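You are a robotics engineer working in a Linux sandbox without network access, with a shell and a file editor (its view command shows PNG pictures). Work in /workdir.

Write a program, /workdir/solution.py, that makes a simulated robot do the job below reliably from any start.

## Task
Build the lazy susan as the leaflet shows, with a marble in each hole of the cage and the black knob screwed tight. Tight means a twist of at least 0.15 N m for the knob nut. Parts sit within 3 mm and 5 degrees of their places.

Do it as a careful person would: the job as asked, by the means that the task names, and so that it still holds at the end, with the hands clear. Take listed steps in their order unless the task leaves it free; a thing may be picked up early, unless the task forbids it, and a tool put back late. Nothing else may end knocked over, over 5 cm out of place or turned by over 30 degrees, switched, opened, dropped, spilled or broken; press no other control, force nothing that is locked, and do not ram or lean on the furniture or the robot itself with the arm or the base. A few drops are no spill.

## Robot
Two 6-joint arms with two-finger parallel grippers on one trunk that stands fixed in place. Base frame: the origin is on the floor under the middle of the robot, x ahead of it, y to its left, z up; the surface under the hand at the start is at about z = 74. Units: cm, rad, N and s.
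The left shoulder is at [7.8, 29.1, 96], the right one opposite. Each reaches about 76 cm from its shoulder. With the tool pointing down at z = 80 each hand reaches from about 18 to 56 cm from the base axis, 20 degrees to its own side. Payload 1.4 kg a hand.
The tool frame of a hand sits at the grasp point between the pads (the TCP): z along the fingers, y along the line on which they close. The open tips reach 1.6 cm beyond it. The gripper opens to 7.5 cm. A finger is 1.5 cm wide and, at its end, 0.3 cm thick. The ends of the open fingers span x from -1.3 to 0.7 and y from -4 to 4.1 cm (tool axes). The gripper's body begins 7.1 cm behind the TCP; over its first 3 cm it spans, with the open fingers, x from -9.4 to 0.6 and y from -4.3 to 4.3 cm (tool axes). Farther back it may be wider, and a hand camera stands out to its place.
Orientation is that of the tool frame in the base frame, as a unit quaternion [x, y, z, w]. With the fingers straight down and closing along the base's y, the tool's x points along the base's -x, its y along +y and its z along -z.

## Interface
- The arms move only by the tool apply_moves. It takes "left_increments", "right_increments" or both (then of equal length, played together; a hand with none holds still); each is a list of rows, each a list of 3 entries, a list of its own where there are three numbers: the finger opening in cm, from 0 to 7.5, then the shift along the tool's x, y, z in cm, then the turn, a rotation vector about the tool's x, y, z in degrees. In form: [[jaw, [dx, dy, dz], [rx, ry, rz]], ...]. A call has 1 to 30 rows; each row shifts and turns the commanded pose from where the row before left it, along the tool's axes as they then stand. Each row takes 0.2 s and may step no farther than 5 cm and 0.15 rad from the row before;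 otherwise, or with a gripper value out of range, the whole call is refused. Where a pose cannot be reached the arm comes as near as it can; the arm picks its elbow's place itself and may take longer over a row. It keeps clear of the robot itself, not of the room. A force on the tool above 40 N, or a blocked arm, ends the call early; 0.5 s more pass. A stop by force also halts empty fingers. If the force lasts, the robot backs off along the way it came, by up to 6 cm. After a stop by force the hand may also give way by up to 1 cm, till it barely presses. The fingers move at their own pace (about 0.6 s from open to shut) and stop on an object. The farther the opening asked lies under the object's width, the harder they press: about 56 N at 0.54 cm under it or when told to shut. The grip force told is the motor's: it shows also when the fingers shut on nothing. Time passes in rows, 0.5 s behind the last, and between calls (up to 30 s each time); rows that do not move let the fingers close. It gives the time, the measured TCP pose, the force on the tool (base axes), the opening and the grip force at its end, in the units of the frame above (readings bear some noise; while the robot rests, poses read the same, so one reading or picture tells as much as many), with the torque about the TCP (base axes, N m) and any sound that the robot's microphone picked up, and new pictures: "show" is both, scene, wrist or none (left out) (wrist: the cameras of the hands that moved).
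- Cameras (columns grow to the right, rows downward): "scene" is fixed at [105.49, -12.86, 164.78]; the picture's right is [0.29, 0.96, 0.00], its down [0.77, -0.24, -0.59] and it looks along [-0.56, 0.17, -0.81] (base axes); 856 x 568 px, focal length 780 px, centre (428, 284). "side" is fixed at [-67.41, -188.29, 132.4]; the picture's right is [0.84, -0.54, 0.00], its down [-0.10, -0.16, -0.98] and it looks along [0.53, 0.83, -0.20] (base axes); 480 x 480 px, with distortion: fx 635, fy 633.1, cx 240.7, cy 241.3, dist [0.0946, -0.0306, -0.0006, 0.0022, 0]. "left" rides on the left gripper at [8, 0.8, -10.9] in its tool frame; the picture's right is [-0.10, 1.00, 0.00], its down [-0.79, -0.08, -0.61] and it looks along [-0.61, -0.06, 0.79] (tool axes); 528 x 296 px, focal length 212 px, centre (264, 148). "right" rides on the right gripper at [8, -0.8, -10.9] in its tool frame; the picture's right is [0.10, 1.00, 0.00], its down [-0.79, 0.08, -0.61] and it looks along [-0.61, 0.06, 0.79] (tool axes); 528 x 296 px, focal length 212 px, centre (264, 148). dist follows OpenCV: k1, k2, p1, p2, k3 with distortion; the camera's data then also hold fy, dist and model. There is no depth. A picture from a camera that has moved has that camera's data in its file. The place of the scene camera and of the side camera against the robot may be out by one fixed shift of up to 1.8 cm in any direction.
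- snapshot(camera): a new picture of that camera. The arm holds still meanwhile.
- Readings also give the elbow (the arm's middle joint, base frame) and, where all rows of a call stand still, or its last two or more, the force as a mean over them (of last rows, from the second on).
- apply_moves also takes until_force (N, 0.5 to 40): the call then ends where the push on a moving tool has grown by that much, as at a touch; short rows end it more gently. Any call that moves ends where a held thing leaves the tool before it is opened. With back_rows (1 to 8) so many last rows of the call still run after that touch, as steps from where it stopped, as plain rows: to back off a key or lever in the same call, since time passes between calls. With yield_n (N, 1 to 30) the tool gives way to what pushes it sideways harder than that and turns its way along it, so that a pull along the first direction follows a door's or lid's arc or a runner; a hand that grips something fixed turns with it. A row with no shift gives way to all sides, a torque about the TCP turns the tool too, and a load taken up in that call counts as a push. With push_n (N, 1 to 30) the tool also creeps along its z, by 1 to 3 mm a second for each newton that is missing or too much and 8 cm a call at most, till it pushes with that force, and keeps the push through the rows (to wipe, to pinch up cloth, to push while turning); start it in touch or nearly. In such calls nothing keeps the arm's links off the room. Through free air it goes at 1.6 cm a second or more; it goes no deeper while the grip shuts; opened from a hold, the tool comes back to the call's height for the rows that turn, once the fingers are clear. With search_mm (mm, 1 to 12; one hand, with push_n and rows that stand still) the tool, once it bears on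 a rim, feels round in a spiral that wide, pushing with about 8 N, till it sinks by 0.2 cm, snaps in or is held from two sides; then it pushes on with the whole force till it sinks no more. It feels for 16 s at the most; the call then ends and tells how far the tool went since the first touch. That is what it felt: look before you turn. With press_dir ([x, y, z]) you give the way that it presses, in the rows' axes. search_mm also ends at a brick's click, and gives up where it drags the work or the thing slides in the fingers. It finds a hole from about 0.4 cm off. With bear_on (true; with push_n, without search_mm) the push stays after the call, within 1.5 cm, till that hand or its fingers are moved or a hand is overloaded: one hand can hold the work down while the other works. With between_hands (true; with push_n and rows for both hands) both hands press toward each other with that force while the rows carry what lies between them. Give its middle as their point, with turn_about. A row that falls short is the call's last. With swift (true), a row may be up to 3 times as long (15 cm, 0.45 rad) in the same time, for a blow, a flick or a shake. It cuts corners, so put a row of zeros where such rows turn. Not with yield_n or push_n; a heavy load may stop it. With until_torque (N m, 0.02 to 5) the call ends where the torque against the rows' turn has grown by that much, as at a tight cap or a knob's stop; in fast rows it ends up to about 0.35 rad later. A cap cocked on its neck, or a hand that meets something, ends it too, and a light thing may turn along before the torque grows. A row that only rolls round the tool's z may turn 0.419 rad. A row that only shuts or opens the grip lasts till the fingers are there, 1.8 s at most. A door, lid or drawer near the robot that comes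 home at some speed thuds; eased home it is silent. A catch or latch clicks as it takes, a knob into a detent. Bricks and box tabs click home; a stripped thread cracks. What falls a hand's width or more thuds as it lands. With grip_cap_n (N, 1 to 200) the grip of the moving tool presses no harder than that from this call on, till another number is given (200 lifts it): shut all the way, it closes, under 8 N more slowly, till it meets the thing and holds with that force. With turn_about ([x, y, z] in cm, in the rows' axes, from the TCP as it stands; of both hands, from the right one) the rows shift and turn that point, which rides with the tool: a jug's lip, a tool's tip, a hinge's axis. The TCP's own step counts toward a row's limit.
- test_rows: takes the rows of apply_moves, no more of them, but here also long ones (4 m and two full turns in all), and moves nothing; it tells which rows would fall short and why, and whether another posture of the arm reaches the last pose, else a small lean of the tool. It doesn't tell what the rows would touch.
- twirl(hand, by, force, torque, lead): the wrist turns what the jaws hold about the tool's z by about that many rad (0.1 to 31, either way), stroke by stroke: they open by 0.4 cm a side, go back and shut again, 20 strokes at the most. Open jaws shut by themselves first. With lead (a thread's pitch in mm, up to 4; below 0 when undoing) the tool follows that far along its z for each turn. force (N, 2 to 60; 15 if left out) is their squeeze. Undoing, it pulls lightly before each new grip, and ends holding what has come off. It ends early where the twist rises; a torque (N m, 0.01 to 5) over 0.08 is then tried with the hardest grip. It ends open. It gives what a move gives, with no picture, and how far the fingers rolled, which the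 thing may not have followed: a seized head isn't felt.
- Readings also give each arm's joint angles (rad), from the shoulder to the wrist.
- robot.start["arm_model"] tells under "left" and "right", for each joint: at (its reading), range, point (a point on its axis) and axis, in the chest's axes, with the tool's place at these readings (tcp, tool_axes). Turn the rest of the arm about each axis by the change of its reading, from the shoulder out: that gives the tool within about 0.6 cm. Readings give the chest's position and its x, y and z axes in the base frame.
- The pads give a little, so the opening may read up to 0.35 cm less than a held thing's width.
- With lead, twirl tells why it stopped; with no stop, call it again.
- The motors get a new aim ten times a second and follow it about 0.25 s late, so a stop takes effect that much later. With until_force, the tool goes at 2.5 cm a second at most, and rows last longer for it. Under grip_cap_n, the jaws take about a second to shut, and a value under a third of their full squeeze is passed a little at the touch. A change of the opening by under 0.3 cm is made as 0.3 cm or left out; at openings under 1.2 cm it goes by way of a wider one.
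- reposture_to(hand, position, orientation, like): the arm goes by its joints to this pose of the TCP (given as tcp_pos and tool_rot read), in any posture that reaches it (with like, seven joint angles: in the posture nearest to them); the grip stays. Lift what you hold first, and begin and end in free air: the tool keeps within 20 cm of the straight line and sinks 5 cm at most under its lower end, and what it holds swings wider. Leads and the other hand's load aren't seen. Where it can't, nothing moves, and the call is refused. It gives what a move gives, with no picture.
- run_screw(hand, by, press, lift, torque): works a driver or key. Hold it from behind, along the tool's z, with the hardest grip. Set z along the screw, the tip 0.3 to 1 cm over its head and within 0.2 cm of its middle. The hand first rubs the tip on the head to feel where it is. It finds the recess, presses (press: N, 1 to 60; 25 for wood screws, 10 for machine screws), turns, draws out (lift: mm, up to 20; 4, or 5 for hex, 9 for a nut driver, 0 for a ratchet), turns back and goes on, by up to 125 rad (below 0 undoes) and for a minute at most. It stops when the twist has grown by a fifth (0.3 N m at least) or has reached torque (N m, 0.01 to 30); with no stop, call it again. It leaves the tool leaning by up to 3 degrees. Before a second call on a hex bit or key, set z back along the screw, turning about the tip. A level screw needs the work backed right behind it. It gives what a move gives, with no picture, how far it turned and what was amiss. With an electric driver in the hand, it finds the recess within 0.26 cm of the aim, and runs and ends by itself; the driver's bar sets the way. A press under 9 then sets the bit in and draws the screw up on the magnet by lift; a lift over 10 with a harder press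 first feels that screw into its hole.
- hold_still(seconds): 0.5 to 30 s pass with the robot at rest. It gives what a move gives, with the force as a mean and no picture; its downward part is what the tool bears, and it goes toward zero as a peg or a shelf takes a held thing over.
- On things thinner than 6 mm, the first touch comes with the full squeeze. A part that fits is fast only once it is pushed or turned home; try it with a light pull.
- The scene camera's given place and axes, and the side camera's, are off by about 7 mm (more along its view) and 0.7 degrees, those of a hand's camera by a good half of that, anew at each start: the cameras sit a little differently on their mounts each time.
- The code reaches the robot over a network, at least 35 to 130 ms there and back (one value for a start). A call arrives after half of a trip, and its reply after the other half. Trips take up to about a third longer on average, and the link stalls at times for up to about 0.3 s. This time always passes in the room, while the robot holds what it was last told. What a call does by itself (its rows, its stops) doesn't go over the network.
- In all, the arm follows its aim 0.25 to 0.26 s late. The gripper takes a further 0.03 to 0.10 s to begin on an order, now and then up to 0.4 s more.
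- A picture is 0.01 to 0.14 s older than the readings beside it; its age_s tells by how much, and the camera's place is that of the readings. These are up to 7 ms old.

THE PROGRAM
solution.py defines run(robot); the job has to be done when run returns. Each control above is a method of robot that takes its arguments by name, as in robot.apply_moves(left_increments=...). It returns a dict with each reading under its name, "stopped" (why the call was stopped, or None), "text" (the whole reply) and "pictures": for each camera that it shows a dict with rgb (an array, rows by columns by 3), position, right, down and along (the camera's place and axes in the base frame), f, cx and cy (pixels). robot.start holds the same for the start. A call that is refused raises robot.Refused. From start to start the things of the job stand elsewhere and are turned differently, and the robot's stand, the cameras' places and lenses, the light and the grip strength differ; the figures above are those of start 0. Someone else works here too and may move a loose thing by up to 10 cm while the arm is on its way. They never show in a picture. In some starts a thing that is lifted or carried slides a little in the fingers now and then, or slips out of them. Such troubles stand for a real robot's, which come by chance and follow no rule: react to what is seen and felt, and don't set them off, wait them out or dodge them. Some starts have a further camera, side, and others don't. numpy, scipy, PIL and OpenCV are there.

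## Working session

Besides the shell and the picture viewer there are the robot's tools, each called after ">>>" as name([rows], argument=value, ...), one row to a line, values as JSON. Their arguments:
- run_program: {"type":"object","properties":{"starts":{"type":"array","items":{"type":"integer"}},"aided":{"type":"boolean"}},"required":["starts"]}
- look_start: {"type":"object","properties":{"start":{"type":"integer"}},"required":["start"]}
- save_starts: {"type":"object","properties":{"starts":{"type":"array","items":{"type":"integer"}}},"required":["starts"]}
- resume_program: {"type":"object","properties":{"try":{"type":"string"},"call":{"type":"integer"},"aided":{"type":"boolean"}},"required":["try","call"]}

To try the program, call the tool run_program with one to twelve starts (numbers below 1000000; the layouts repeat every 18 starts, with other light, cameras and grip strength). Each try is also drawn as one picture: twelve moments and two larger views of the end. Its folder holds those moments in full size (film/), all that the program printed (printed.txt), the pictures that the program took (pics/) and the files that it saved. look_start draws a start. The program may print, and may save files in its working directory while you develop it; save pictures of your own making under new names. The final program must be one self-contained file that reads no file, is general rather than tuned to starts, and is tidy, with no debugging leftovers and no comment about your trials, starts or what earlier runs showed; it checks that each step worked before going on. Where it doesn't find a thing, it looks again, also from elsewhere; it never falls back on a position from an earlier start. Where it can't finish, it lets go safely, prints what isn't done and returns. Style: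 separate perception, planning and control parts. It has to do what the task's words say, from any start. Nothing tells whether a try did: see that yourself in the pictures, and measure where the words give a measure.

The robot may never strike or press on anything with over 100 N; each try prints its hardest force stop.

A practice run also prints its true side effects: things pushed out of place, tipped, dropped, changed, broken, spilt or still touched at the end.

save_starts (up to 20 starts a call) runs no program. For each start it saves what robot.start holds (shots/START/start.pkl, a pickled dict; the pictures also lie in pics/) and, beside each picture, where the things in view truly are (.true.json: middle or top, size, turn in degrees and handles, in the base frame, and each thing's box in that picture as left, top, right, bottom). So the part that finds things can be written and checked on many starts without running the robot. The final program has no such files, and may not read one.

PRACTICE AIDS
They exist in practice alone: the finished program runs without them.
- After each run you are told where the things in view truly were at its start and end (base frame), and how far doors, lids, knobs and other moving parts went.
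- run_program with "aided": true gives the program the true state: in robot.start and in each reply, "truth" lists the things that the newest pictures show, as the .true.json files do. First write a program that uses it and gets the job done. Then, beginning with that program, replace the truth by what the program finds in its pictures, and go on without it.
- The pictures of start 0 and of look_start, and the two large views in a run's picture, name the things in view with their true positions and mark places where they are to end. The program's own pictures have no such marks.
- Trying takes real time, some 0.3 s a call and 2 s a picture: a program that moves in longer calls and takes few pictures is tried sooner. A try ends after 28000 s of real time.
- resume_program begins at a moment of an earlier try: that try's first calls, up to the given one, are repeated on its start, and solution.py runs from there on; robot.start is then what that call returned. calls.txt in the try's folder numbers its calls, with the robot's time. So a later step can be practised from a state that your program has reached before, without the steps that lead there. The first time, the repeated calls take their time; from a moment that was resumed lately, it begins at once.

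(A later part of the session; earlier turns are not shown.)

View /workdir/runs/039_start5017/film.png

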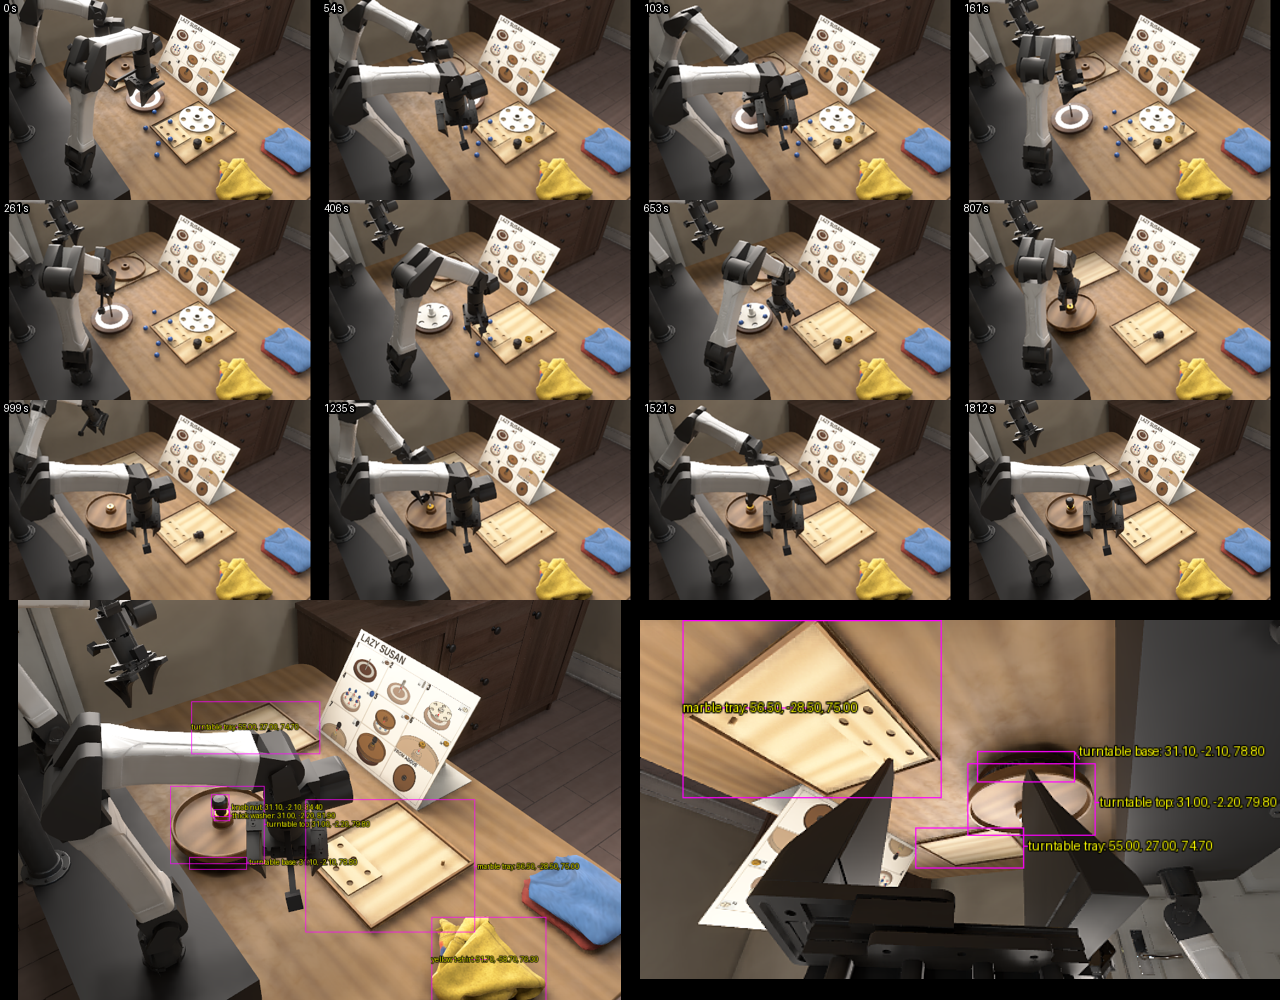

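```bash
cd /workdir && cmp solution.py final_b.py && wc -l src/*.py && cat src/g_job.py
```

```text
  110 src/a_geometry.py
  239 src/b_parts.py
  154 src/c_arm.py
  331 src/d_perception.py
  218 src/e_planning.py
  197 src/f_control.py
  671 src/g_job.py
 1920 total
# ---------------------------------------------------------------- the job

# How high over the table each part's foot meets the post that it fits closely.
ENTRIES = {BUSH: BOLT_TIP, CAGE: 7.5, TOP: 7.5, WASHER: BOLT_TIP, KNOB: BOLT_TIP}
# Offsets from a post's axis to try in turn; each list follows a fresh measurement.
PROBES = [[radius * rotation(2 * np.pi * k / count * UP)[0] for radius, count in rings for k in range(count)]
          for rings in ([(0, 2), (0.18, 5)], [(0, 1), (0.15, 4), (0.32, 9)], [(0, 1), (0.22, 6), (0.45, 12)])]
THREAD_START, THREAD_PITCH = 9.15, 0.125
STROKE_FROM, STROKE_TO = 36 * DEG, -72 * DEG
# In N m: about what the wrist's friction reads as, and how far beyond that the knob is turned.
FREE_TWIST, TIGHT_TWIST = 0.08, 0.35
ATTEMPTS = 5
# How far from where it left the fingers a part is looked for on its side.
ROLL = 24.0


class Unfinished(Exception):
    """The job can't be carried on."""


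class Job:
    """Knows what lies where and what is built so far, and takes the leaflet's steps in turn."""

    def __init__(self, robot):
        self.touched = {}
        self.hands = [Hand(robot, side, self.touched) for side in ("right", "left")]
        self.loose, self.parts, self.filled, self.failed_yaws = [], [], [], []
        self.stack = self.site = self.watched = None
        self.busy, self.knob_on = self.hands[0], False
        self.centre = np.mean([hand.model.foot for hand in self.hands], 0) * [1, 1, 0] + [34, 0, TABLE_Z]
        self.landmarks = 0

    def steps(self):
        return [("setting the base within reach", self.place_base),
                ("the bush on the bolt", lambda: self.add(BUSH)),
                ("the cage on the bush", lambda: self.add(CAGE)),
                ("a marble in each hole", self.fill_cage),
                ("the top on the marbles", lambda: self.add(TOP)),
                ("the washer on the bolt", lambda: self.add(WASHER)),
                ("the knob screwed tight", self.fasten_knob)]

    # Hands

    def other(self, hand):
        return self.hands[hand is self.hands[0]]

    def nearest(self, thing):
        return min(self.hands, key=lambda hand: apart(hand.model.foot, thing.pose[:3, 3]))

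    def rest(self, hand):
        goal = rest_pose(hand.model, self.stack.pose[:3, 3] if self.stack else self.centre)
        if np.linalg.norm(difference(goal, hand.pose)[:3]) > 4:
            hand.travel(goal)

    def work_with(self, hand):
        self.rest(self.other(hand))
        return hand

    def let_go(self):
        """Puts back what a hand still holds and draws the hands up."""
        for hand in self.hands:
            try:
                if hand.load:
                    self.put_back(hand)
            except Mishap as further:
                print(f"Also: {further}.")
            if hand.opening == 0:
                hand.open(6.5)
            rise = CRUISE_Z - lowest(hand.pose, hand.opening)
            if rise > 1:
                hand.nudge(2 * UP)
                hand.nudge((rise - 2) * UP, step=3.0)

    def withdraw(self):
        self.let_go()
        for hand in self.hands:
            try:
                self.rest(hand)
            except Mishap as mishap:
                print(f"Also: {mishap}.")

    def put_back(self, hand):
        thing, grasp = hand.load, hand.taken_at
        hand.travel(raised(grasp, 2.5))
        hand.advance(raised(grasp, -0.3))
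        self.release(hand)
        self.loose.append(at_rest(thing._replace(pose=grasp @ thing.pose), 0.5))

    # Finding things

    def is_loose(self, thing):
        """Whether a sighting is of something within reach and over the table that isn't seated in the stack."""
        place = thing.pose[:3, 3]
        if apart(self.nearest(thing).model.foot, place) > FARTHEST:
            return False
        if not self.stack:
            return True
        on_base = apart(place, self.stack.pose[:3, 3]) < BASE.radius
        seats = [apply(self.stack.pose, [*hole, 0]) for hole in [(0, 0)] + self.filled * (thing.shape is MARBLE)]
        return place[2] > TABLE_Z + (1.3 if on_base else -0.5) and min(apart(place, seat) for seat in seats) > 1.8

    def note(self, thing):
        twins = [other for other in self.loose if other.shape is thing.shape
                 and apart(other.pose[:3, 3], thing.pose[:3, 3]) < 1.6 * thing.shape.radius]
        if all(thing.support > twin.support for twin in twins):
            self.forget(twins)
            self.loose.append(at_rest(thing, 0.5))

    def forget(self, things):
        self.loose = [thing for thing in self.loose if not any(thing is other for other in things)]

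    def deck(self):
        """The middle of the stack's uppermost flat face."""
        height = SEATS[TOP] + TOP.solids[0].high if TOP in self.parts else 2.4 if CAGE in self.parts else 2.0
        return apply(self.stack.pose, height * UP)

    def survey(self, hand, poses, shapes):
        """Looks over the table and over the stack's deck for things of these shapes."""
        self.work_with(hand).open(7.5)
        for pose in poses:
            hand.travel(pose)
            view, blockers = hand.look(), [self.stack] if self.stack else []
            for shape in shapes:
                ahead = view.eye + 18 * hand.model.outward(view.eye)
                place, reach = (self.touched[shape.name], ROLL) if isinstance(shape, Toppled) else (ahead, 42)
                found = scan(view, shape, np.r_[place[:2], TABLE_Z + 0.5], reach, blockers=blockers)
                if self.stack and shape.radius < 3:
                    found += scan(view, shape, self.deck(), 9)
                for thing in filter(self.is_loose, found):
                    self.note(thing)

    def candidates(self, part):
        """Yields the places where such a part may stand or lie, the likeliest first, and looks round for more."""
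        shapes, hands = stances(part) if part.name in self.touched else [part], (self.busy, self.other(self.busy))
        searches = [(hand, survey_poses(hand.model, views)) for views in SURVEY_ROUNDS for hand in hands]
        for search in [None, *searches]:
            if search:
                self.survey(*search, shapes)
            least = 0.0 if search is searches[-1] else 0.7
            while likely := [thing for thing in self.loose if thing.shape in shapes and thing.support > least]:
                best = max(likely, key=lambda thing: thing.support)
                self.forget([best])
                yield best

    def obstacles(self):
        sure = [thing for thing in self.loose if thing.support > 0.7 and not isinstance(thing.shape, Toppled)]
        return sure + ([self.stack] if self.stack else [])

    def see_stack(self, hand, view, stack, reach=12.0, added=()):
        """The stack as a view shows it, standing on the table about where it was; None if it doesn't show."""
        shape = assembly([*self.parts, *added], self.filled)
        guess = Thing(shape, on_table(stack.pose), spread(0.3, 0.05, 0.2 * DEG, 10 * DEG))
        return find_again(view, guess, reach, hand.carried() + self.other(hand).carried(),
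                          lambda found: abs(found.pose[2, 3] - TABLE_Z) < 1.2)

    def search_stack(self, hand):
        for looker in (hand, self.other(hand)):
            self.rest(looker)
        for looker in (self.other(hand), hand):
            found = self.see_stack(looker, looker.look(), self.stack, 24.0)
            if found:
                self.stack = found
                return
        raise Mishap("the stack isn't to be seen")

    def is_astray(self):
        place = self.stack.pose[:3, 3]
        return apart(place, self.site) > 3 or any(apart(place, hand.model.foot) > FARTHEST_WORK for hand in self.hands)

    def go_over_stack(self, hand, pose_over, anywhere=False):
        """Brings a hand to its pose over the stack, which has to be on its site; returns the view from there."""
        for _ in range(5):
            if self.is_astray() and not anywhere:
                self.restore_stack(self.other(hand))
                self.work_with(hand)
            hand.travel(pose_over(), CRUISE_Z - 1)
            view, before = hand.look(), self.stack
            found = self.see_stack(hand, view, before)
            if not found:
                self.search_stack(hand)
                continue
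            self.stack = found
            if apart(found.pose[:3, 3], before.pose[:3, 3]) < 2:
                return view
        raise Mishap("the stack isn't where it was seen")

    def restore_stack(self, hand):
        """Carries a stack that has been moved back to its site, by the end of its bolt."""
        def grasp():
            pose = plan_grasp(hand.model, self.stack)
            if pose is None:
                raise Mishap("the stack is out of reach")
            return pose

        self.work_with(hand).open(BASE.grip.opening)
        self.stack = self.stack._replace(shape=assembly(self.parts, self.filled))
        self.go_over_stack(hand, lambda: backed(grasp(), 7), anywhere=True)
        self.grasp(hand, at_rest(self.stack), grasp())
        hand.move(raised(hand.pose, 2), step=0.4)
        self.set_on_site(hand, 1.0)

    def set_on_site(self, hand, clearance):
        """Carries the base, with what is on it, this high over the table to the site and sets it down."""
        goal = moved(hand.taken_at, (self.site - (hand.taken_at @ hand.load.pose)[:3, 3]) * [1, 1, 0])
        hand.travel(raised(goal, 2), TABLE_Z + clearance)
        if hand.advance(raised(goal, -1.5), step=0.5, force=4) > 3:
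            raise Mishap("the base came down on something")
        pose = upright(self.site, heading((hand.pose @ hand.load.pose)[:3, 0]))
        self.stack = Thing(assembly(self.parts, self.filled), pose, spread(1, 0.05, DEG, 5 * DEG))
        self.release(hand)

    def calibrate(self, hand, base):
        """Learns an arm's errors from views of the base; returns the base as that arm then sees it."""
        self.work_with(hand).open(7.5)
        seen, self.landmarks = 0, self.landmarks + 1
        for viewing in CALIBRATION_VIEWS:
            pose = viewpoint(hand.model, apply(base.pose, 2 * UP), *viewing)
            if pose is None:
                continue
            hand.travel(pose)
            view = hand.look(learn_mount=True)
            found = find_again(view, base._replace(covariance=spread(0.7 if seen else 2, 0.05, 0.1 * DEG, DEG)))
            if not found:
                continue
            self.landmarks += seen > 1 and apart(found.pose[:3, 3], base.pose[:3, 3]) > 2.5
            in_camera = inverse(view.camera) @ found.pose
            hand.model.learn(Sighting(hand.joints, hand.reading, in_camera, found.covariance, self.landmarks))
            place = apply(hand.pose @ hand.model.mount, in_camera[:3, 3])
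            base, seen = at_rest(found._replace(pose=on_table(make_pose(place)))), seen + 1
        if seen < 4:
            raise Mishap("the base didn't show in enough views")
        return base

    # Picking up and putting down

    def inspect(self, thing):
        """Looks at a candidate from near by; returns the hand, the thing and its grasp, or None if it isn't there."""
        for _ in range(3):
            hand = self.nearest(thing)
            grasp = plan_grasp(hand.model, thing, self.obstacles())
            if grasp is None:
                return None
            self.work_with(hand).open(thing.shape.grip.opening)
            hand.travel(backed(grasp, 9.5))
            view, before = hand.look(), thing
            thing = find_again(view, before, wanted=self.is_loose)
            if not thing:
                return None
            self.forget([other for other in self.loose if apart(other.pose[:3, 3], thing.pose[:3, 3]) < 1.5])
            thing = at_rest(thing)
            if apart(thing.pose[:3, 3], before.pose[:3, 3]) < 2.5:
                grasp = plan_grasp(hand.model, thing, self.obstacles(), view, self.failed_yaws)
                return None if grasp is None else (hand, thing, grasp)
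        return None

    def grasp(self, hand, thing, grasp, blockers=()):
        """Closes the fingers on a thing that has just been seen from near by."""
        grip, name, toppled = thing.shape.grip, thing.shape.name, isinstance(thing.shape, Toppled)
        if abs(yaw_of(grasp) - yaw_of(hand.pose)) > 10 * DEG:
            hand.move(backed(grasp, 7))
        hand.move(backed(grasp, 3.3), step=1.5)
        seen = recognise(hand.look(), thing, blockers)
        if not (seen or toppled):
            self.loose.append(thing)
            raise Mishap(f"the {name} is no longer where it was")
        thing = (seen or thing) if toppled else at_rest(seen)
        grasp, self.touched[name] = gripping(thing, grasp[:3, :3]), thing.pose[:3, 3]
        hand.settle(backed(grasp, 2.8), 0.25)
        if hand.advance(grasp, grasp[:3, 2], 0.8) > (1.4 if toppled else 0.4):
            self.failed_yaws.append(yaw_of(grasp))
            self.loose.append(thing)
            raise Mishap(f"the fingers met something beside the {name}")
        hand.ease()
        if abs(hand.shut(grip.force) - grip.width) > 0.35:
            self.loose.append(thing)
            raise Mishap(f"the fingers didn't close on the {name}")
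        held = inverse(hand.pose) @ thing.pose
        held[1, 3] -= apply(held, grip.height * UP)[1]
        hand.load, hand.taken_at, self.failed_yaws, self.busy = thing._replace(pose=held), hand.pose, [], hand

    def fetch(self, part, prepare=None):
        """Finds such a part and lifts it upright; returns the hand that holds it."""
        for thing in islice(self.candidates(part), 25):
            fell_here = part.name in self.touched and apart(thing.pose[:3, 3], self.touched[part.name]) < ROLL
            if thing.shape is not part or fell_here and part in TOPPLED:
                thing = self.examine(part, thing)
            if thing and thing.shape is not part:
                self.stand_up(thing)
            elif thing:
                if prepare:
                    prepare(thing)
                if found := self.inspect(thing):
                    return self.pick_up(*found)
        raise Unfinished(f"no {part.name} is to be found within reach")

    def pick_up(self, hand, thing, grasp):
        self.grasp(hand, thing, grasp)
        hand.move(raised(hand.pose, 2.5), step=0.6)
        return hand

    def examine(self, part, thing):
        """Looks from several sides at a part that may have toppled; returns it as it lies, or None."""
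        hand, place = self.work_with(self.nearest(thing)), thing.pose[:3, 3]
        hand.open(7.5)
        views = hand.look_from(viewpoint(hand.model, place + UP, swing, 0, 0, 0, 26) for swing in (-55, 0, 55))
        self.forget([other for other in self.loose if other.shape in stances(part)
< truncated lines 316-368 >
...lf):
        for hand in self.hands:
            hand.open(7.5)
            self.rest(hand)
        self.repeat(self.move_base)
        self.repeat(self.learn_site)
        for hand in self.hands[::-1]:
            self.survey(hand, survey_poses(hand.model, SURVEY_ROUNDS[0]), list(SEATS))

    def move_base(self):
        """Carries the base by its bolt to where both hands can work over it."""
        base = next(self.candidates(BASE), None)
        if not base:
            raise Unfinished("no base is to be found within reach")
        hand = self.nearest(base)
        if not hand.model.sightings:
            base = self.calibrate(hand, base)
        views = hand.look_from(viewpoint(hand.model, self.centre + offset, 0, 12, 0, 0, 35) for offset in SITE_VIEWS)
        self.site = choose_site(views, base, [each.model.foot for each in self.hands])
        self.loose = [base]
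        self.set_on_site(self.fetch(BASE), 6.0)
        return True

    def learn_site(self):
        """Calibrates both arms on the base where it now stands, and ties their frames together there."""
        first, second = self.busy, self.other(self.busy)
        by_first = self.stack = self.calibrate(first, self.stack._replace(shape=BASE))
        self.stack = self.calibrate(second, by_first)
        again = self.see_stack(first, self.work_with(first).look(), by_first)
        if not again or apart(again.pose[:3, 3], by_first.pose[:3, 3]) > 1.5:
            raise Mishap("the base didn't stay where it was")
        second.model.origin += (by_first.pose - self.stack.pose)[:3, 3]
        self.stack = by_first
        return True

    def over_bolt(self, hand, load, height):
        """The tool pose that holds a part over the bolt with its foot at this height over the table."""
        yaw = hand.model.bearing(self.stack.pose[:3, 3]) + (STROKE_FROM if load.shape is KNOB else 0)
        return carrying(load, self.stack.pose @ make_pose(height * UP), yaw)

    def preview(self, thing):
        """Measures the stack with an empty hand from where a wide part will hide it, and from the other hand."""
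        hand = self.nearest(thing)
        grasp = plan_grasp(hand.model, thing)
        if grasp is not None:
            load = thing._replace(pose=inverse(grasp) @ thing.pose)
            self.work_with(hand).open(7.5)
            self.go_over_stack(hand, lambda: self.over_bolt(hand, load, BOLT_TIP + 1.8))
            self.watched = self.see_stack(self.other(hand), self.other(hand).look(), self.stack)

    def line_up(self, hand):
        """Holds the part over the bolt, with both freshly measured."""
        def hover():
            return self.over_bolt(hand, hand.load, BOLT_TIP + 1.8)

        if hand.load.shape.radius < 2:
            view = self.go_over_stack(hand, hover)
        else:
            hand.travel(hover(), CRUISE_Z - 1)
            watcher, before = self.other(hand), self.watched or self.stack
            self.watched = self.see_stack(watcher, watcher.look(), before, 18.0) or before
            shift = (self.watched.pose - before.pose)[:3, 3] * [1, 1, 0]
            if np.linalg.norm(shift) > 0.25:
                self.stack = self.stack._replace(pose=moved(self.stack.pose, shift))
                if self.is_astray():
                    raise Mishap("the stack has been moved")
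                hand.move(hover())
            view = hand.look()
        if hand.load.shape is KNOB:
            # From higher up, the top's dark rim lies right behind the knob's outline.
            hand.settle(self.over_bolt(hand, hand.load, BOLT_TIP + 0.8), 0.2)
            view = hand.look()
        self.check_load(hand, view)

    def foot_height(self, hand):
        return (hand.pose @ hand.load.pose)[2, 3] - self.stack.pose[2, 3]

    def probe(self, hand, rim, offset):
        """Lowers the held part at the end of its post, this far off the axis; returns where its foot stops."""
        def at(height):
            return moved(self.over_bolt(hand, hand.load, rim + height), offset)

        hand.settle(at(0.4), 0.07)
        hand.advance(at(-0.35), step=0.2, force=9, finely=True)
        hand.advance(at(-0.9), step=0.25, force=9)
        return self.foot_height(hand)

    def lift_off(self, hand):
        hand.creep((0.45 + max(hand.push, 0) / STIFFNESS) * UP)

    def thread(self, hand):
        """Gets the held part's hole onto its post, probing round about if it comes down on the post's end."""
        part = hand.load.shape
        for offsets in PROBES:
            rim, depth = ENTRIES[part], 0.6
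            self.line_up(hand)
            hand.settle(self.over_bolt(hand, hand.load, BOLT_TIP + 1.2), 0.2)
            hand.advance(self.over_bolt(hand, hand.load, rim + 0.5))
            if part is KNOB:
                # The knob sinks too little for the camera's height to tell, so the bolt's end is felt first.
                rim, depth = self.probe(hand, rim, 0.7 * hand.pose[:3, 1] * [1, 1, 0]), 0.25
                self.lift_off(hand)
            for offset in offsets:
                height = self.probe(hand, rim, offset)
                if height < rim - depth:
                    return
                if height > rim + 0.7:
                    break
                self.lift_off(hand)
                if part.radius > 2:
                    self.review_load(hand)
            hand.move(raised(hand.pose, BOLT_TIP + 1.5 - self.foot_height(hand)), step=0.6)
        raise Mishap(f"the {part.name} didn't go onto its post")

    def press_home(self, hand):
        """Slides the part down its post and lets go; where it catches, it is lifted, set straight and shifted."""
        part = hand.load.shape
        for offset, firmest in zip(PROBES[0][1:], range(24, 36, 2)):
            goal = raised(hand.pose, SEATS[part] - 0.3 - self.foot_height(hand))
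            if hand.advance(raised(goal, 0.8), force=firmest if part is CAGE else 20) < 0.3:
                hand.advance(goal, step=0.3, force=firmest + 4 if part is CAGE else TOUCH_N)
                break
            self.lift_off(hand)
            self.review_load(hand)
            hand.settle(moved(self.over_bolt(hand, hand.load, self.foot_height(hand)), 0.6 * offset), 0.07)
        self.stack = self.stack._replace(pose=on_table(hand.pose @ hand.load.pose))
        self.release(hand)

    def post(self, part):
        """What of the stack stands up through a part."""
        return self.stack._replace(shape=assembly([BUSH] if part in (CAGE, TOP) else []))

    def on_post(self, view, part):
        """The part as it shows on the stack's axis, seated or higher up; None if it isn't there."""
        doubt = spread(0.1, 0.35, (3 if part.radius > 2 else 0.5) * DEG, 10 * DEG)
        guesses = [Thing(part, self.stack.pose @ make_pose(height * UP), doubt)
                   for height in np.arange(SEATS[part], BOLT_TIP + 0.5, 1.0)]
        found = [thing for thing in (recognise(view, guess, [self.post(part)]) for guess in guesses) if thing]
        return max(found, key=lambda thing: thing.support, default=None)

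    def overlook(self, hand):
        """A pose from which a hand sees the whole stack."""
        pose = viewpoint(hand.model, apply(self.stack.pose, 4 * UP), 0, 8, 0, 0, 25)
        if pose is None:
            raise Mishap(f"the stack is out of the {hand.side} hand's reach")
        return pose

    def look_on_post(self, part):
        """Looks from one side and then from the other; returns the hand that sees the part there, and the part."""
        for hand in (self.busy, self.other(self.busy)):
            self.work_with(hand).open(part.grip.opening)
            hand.travel(self.overlook(hand))
            view = hand.look()
            seen = self.on_post(view, part)
            if not seen and (stack := self.see_stack(hand, view, self.stack, added=[part])):
                self.stack = self.stack._replace(pose=stack.pose)
                seen = self.on_post(view, part)
            if seen:
                return hand, seen
        return None, None

    def add(self, part):
        """Sets a part on the stack and sees that it sits in its place."""
        threaded = False

        def attempt():
            nonlocal threaded
            hand, seen = self.look_on_post(part) if threaded else (None, None)
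            if seen and seen.pose[2, 3] - TABLE_Z < SEATS[part] + 0.35 + 2 * np.sqrt(seen.covariance[2, 2]):
                self.parts.append(part)
                self.stack = Thing(assembly(self.parts, self.filled), on_table(seen.pose), self.stack.covariance)
                return True
            if seen:
                self.grasp(hand, at_rest(seen), plan_grasp(hand.model, seen), [self.post(part)])
            else:
                hand = self.fetch(part, self.preview if part.radius > 2 else None)
                threaded = True
                self.thread(hand)
            self.press_home(hand)
            return False

        self.repeat(attempt, ATTEMPTS + 1)

    def fill_cage(self):
        self.repeat(self.add_marble, len(HOLES) + 2 * ATTEMPTS)

    def count_marbles(self, hand):
        hand.open(7.5)
        view = self.go_over_stack(hand, lambda: self.overlook(hand))
        self.filled = filled_holes(view, self.stack, self.filled)
        self.stack = self.stack._replace(shape=assembly(self.parts, self.filled))

    def add_marble(self):
        """Counts the marbles in the cage, and adds one if a hole is empty."""
        self.count_marbles(self.work_with(self.busy))
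        if len(self.filled) == len(HOLES):
            return True
        hand = self.fetch(MARBLE)
        hole = max((hole for hole in HOLES if hole not in self.filled),
                   key=lambda hole: apart(apply(self.stack.pose, [*hole, 0]), hand.model.foot))

        def marble_at(hole, height):
            return Thing(MARBLE, self.stack.pose @ make_pose([*hole, height]), None)

        def drop_pose():
            neighbours = [marble_at(other, SEATS[MARBLE]) for other in self.filled]
            pose = plan_grasp(hand.model, marble_at(hole, SEATS[CAGE] + 0.71), [self.stack, *neighbours])
            if pose is None:
                raise Mishap("a hole of the cage is out of reach")
            return pose

        counted = self.stack
        self.check_load(hand, self.go_over_stack(hand, lambda: raised(drop_pose(), 8.5)))
        if abs(difference(self.stack.pose, counted.pose)[5]) > 15 * DEG:
            raise Mishap("the cage has turned since its marbles were counted")
        pose = drop_pose()
        miss = marble_at(hole, 0).pose[:3, 3] - apply(pose @ hand.load.pose, [0, 0, MARBLE.height / 2])
        pose = moved(pose, miss * [1, 1, 0])
        hand.move(raised(pose, 2.5), step=1.5)
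        hand.settle(raised(pose, 2.2), 0.2)
        hand.advance(pose, step=0.8)
        hand.settle(pose, 0.15)
        if np.linalg.norm(hand.miss(pose)[:2]) > 0.6:
            raise Mishap("the marble didn't get over its hole")
        self.release(hand, 3.2)
        self.filled.append(hole)
        return False

    def fasten_knob(self):
        self.repeat(self.screw_knob)
        self.parts.append(KNOB)

    def screw_knob(self):
        """Sets the knob on the bolt unless it stands there, and turns it stroke by stroke till it is tight."""
        hand, knob = self.busy, None
        if self.knob_on:
            knob = self.on_post(self.go_over_stack(self.work_with(hand), lambda: self.overlook(hand)), KNOB)
        if knob:
            height = knob.pose[2, 3] - self.stack.pose[2, 3]
            hand.open(6.5)
            hand.travel(raised(self.knob_grip(hand, height, STROKE_TO), 4))
            hand.move(self.knob_grip(hand, height, STROKE_TO), step=1.0)
        else:
            hand, height = self.fetch(KNOB), THREAD_START
            self.thread(hand)
            hand.ease()
            self.knob_on = True
        twists = [FREE_TWIST] * 3
        for _ in range(36):
            if not hand.load:
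                self.regrip_knob(hand, height)
            tight = self.stroke(hand, twists)
            hand.open(6.5)
            height = max(height + THREAD_PITCH * (STROKE_TO - STROKE_FROM) / (2 * np.pi), SEATS[KNOB])
            if tight:
                hand.move(raised(hand.pose, 4), step=1.0)
                knob = self.on_post(self.go_over_stack(hand, lambda: self.overlook(hand)), KNOB)
                return knob is not None and knob.pose[2, 3] - self.stack.pose[2, 3] < SEATS[KNOB] + 0.5
        raise Mishap("the knob doesn't get tight")

    def knob_grip(self, hand, height, swing):
        knob = Thing(KNOB, levelled(self.stack.pose @ make_pose(height * UP)), None)
        return gripping(knob, tool_axes(hand.model.bearing(knob.pose[:3, 3]) + swing, 0))

    def regrip_knob(self, hand, height):
        """Turns the open hand back, a little too far so that the joints' play is taken up, and grips again."""
        hand.move(self.knob_grip(hand, height, STROKE_FROM + 20 * DEG))
        hand.move(self.knob_grip(hand, height, STROKE_FROM + 10 * DEG))
        knob = Thing(KNOB, self.stack.pose @ make_pose(height * UP), None)
        stack = recognise(hand.look(), at_rest(self.stack), [knob])
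        if not stack:
            raise Mishap("the stack isn't where it was")
        self.stack = stack
        grasp = self.knob_grip(hand, height, STROKE_FROM)
        hand.move(grasp)
        hand.settle(grasp, 0.2)
        if abs(hand.shut(KNOB.grip.force) - KNOB.grip.width) > 0.35:
            raise Mishap("the fingers didn't close on the knob")

    def stroke(self, hand, twists):
        """Turns the gripped knob clockwise as far as a stroke goes; returns whether it got tight."""
        start, axis = hand.pose, make_pose(apply(self.stack.pose, BOLT_TIP * UP))
        if hand.load:
            axis, hand.load = make_pose((start @ hand.load.pose)[:3, 3]), None

        def turned(angle):
            return axis @ upright(THREAD_PITCH * angle / (2 * np.pi) * UP, angle) @ inverse(axis) @ start

        for part in np.split(np.arange(1, 19) / 18 * (STROKE_TO - STROKE_FROM), 3):
            stop = hand.follow([turned(angle) for angle in part], still=2, until_torque=0.3)
            twists.append(hand.read("torque")[2])
            free = np.median(twists)
            if stop or twists[-1] > free + 0.6 * TIGHT_TWIST:
                for _ in range(8):
                    if hand.read("torque")[2] > free + TIGHT_TWIST:
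                        break
                    hand.follow([turned(yaw_of(hand.pose) - yaw_of(start) - 2 * DEG)], still=2)
                if hand.read("torque")[2] > free + 0.7 * TIGHT_TWIST:
                    return True
        return False


def run(robot):
    job = Job(robot)
    steps = job.steps()
    try:
        while steps:
            steps[0][1]()
            steps.pop(0)
        print("The lazy susan is built.")
    except (Unfinished, Mishap, robot.Refused) as reason:
        print(f"Stopped: {reason}. Not done: {', '.join(name for name, _ in steps)}.")
    job.withdraw()
```

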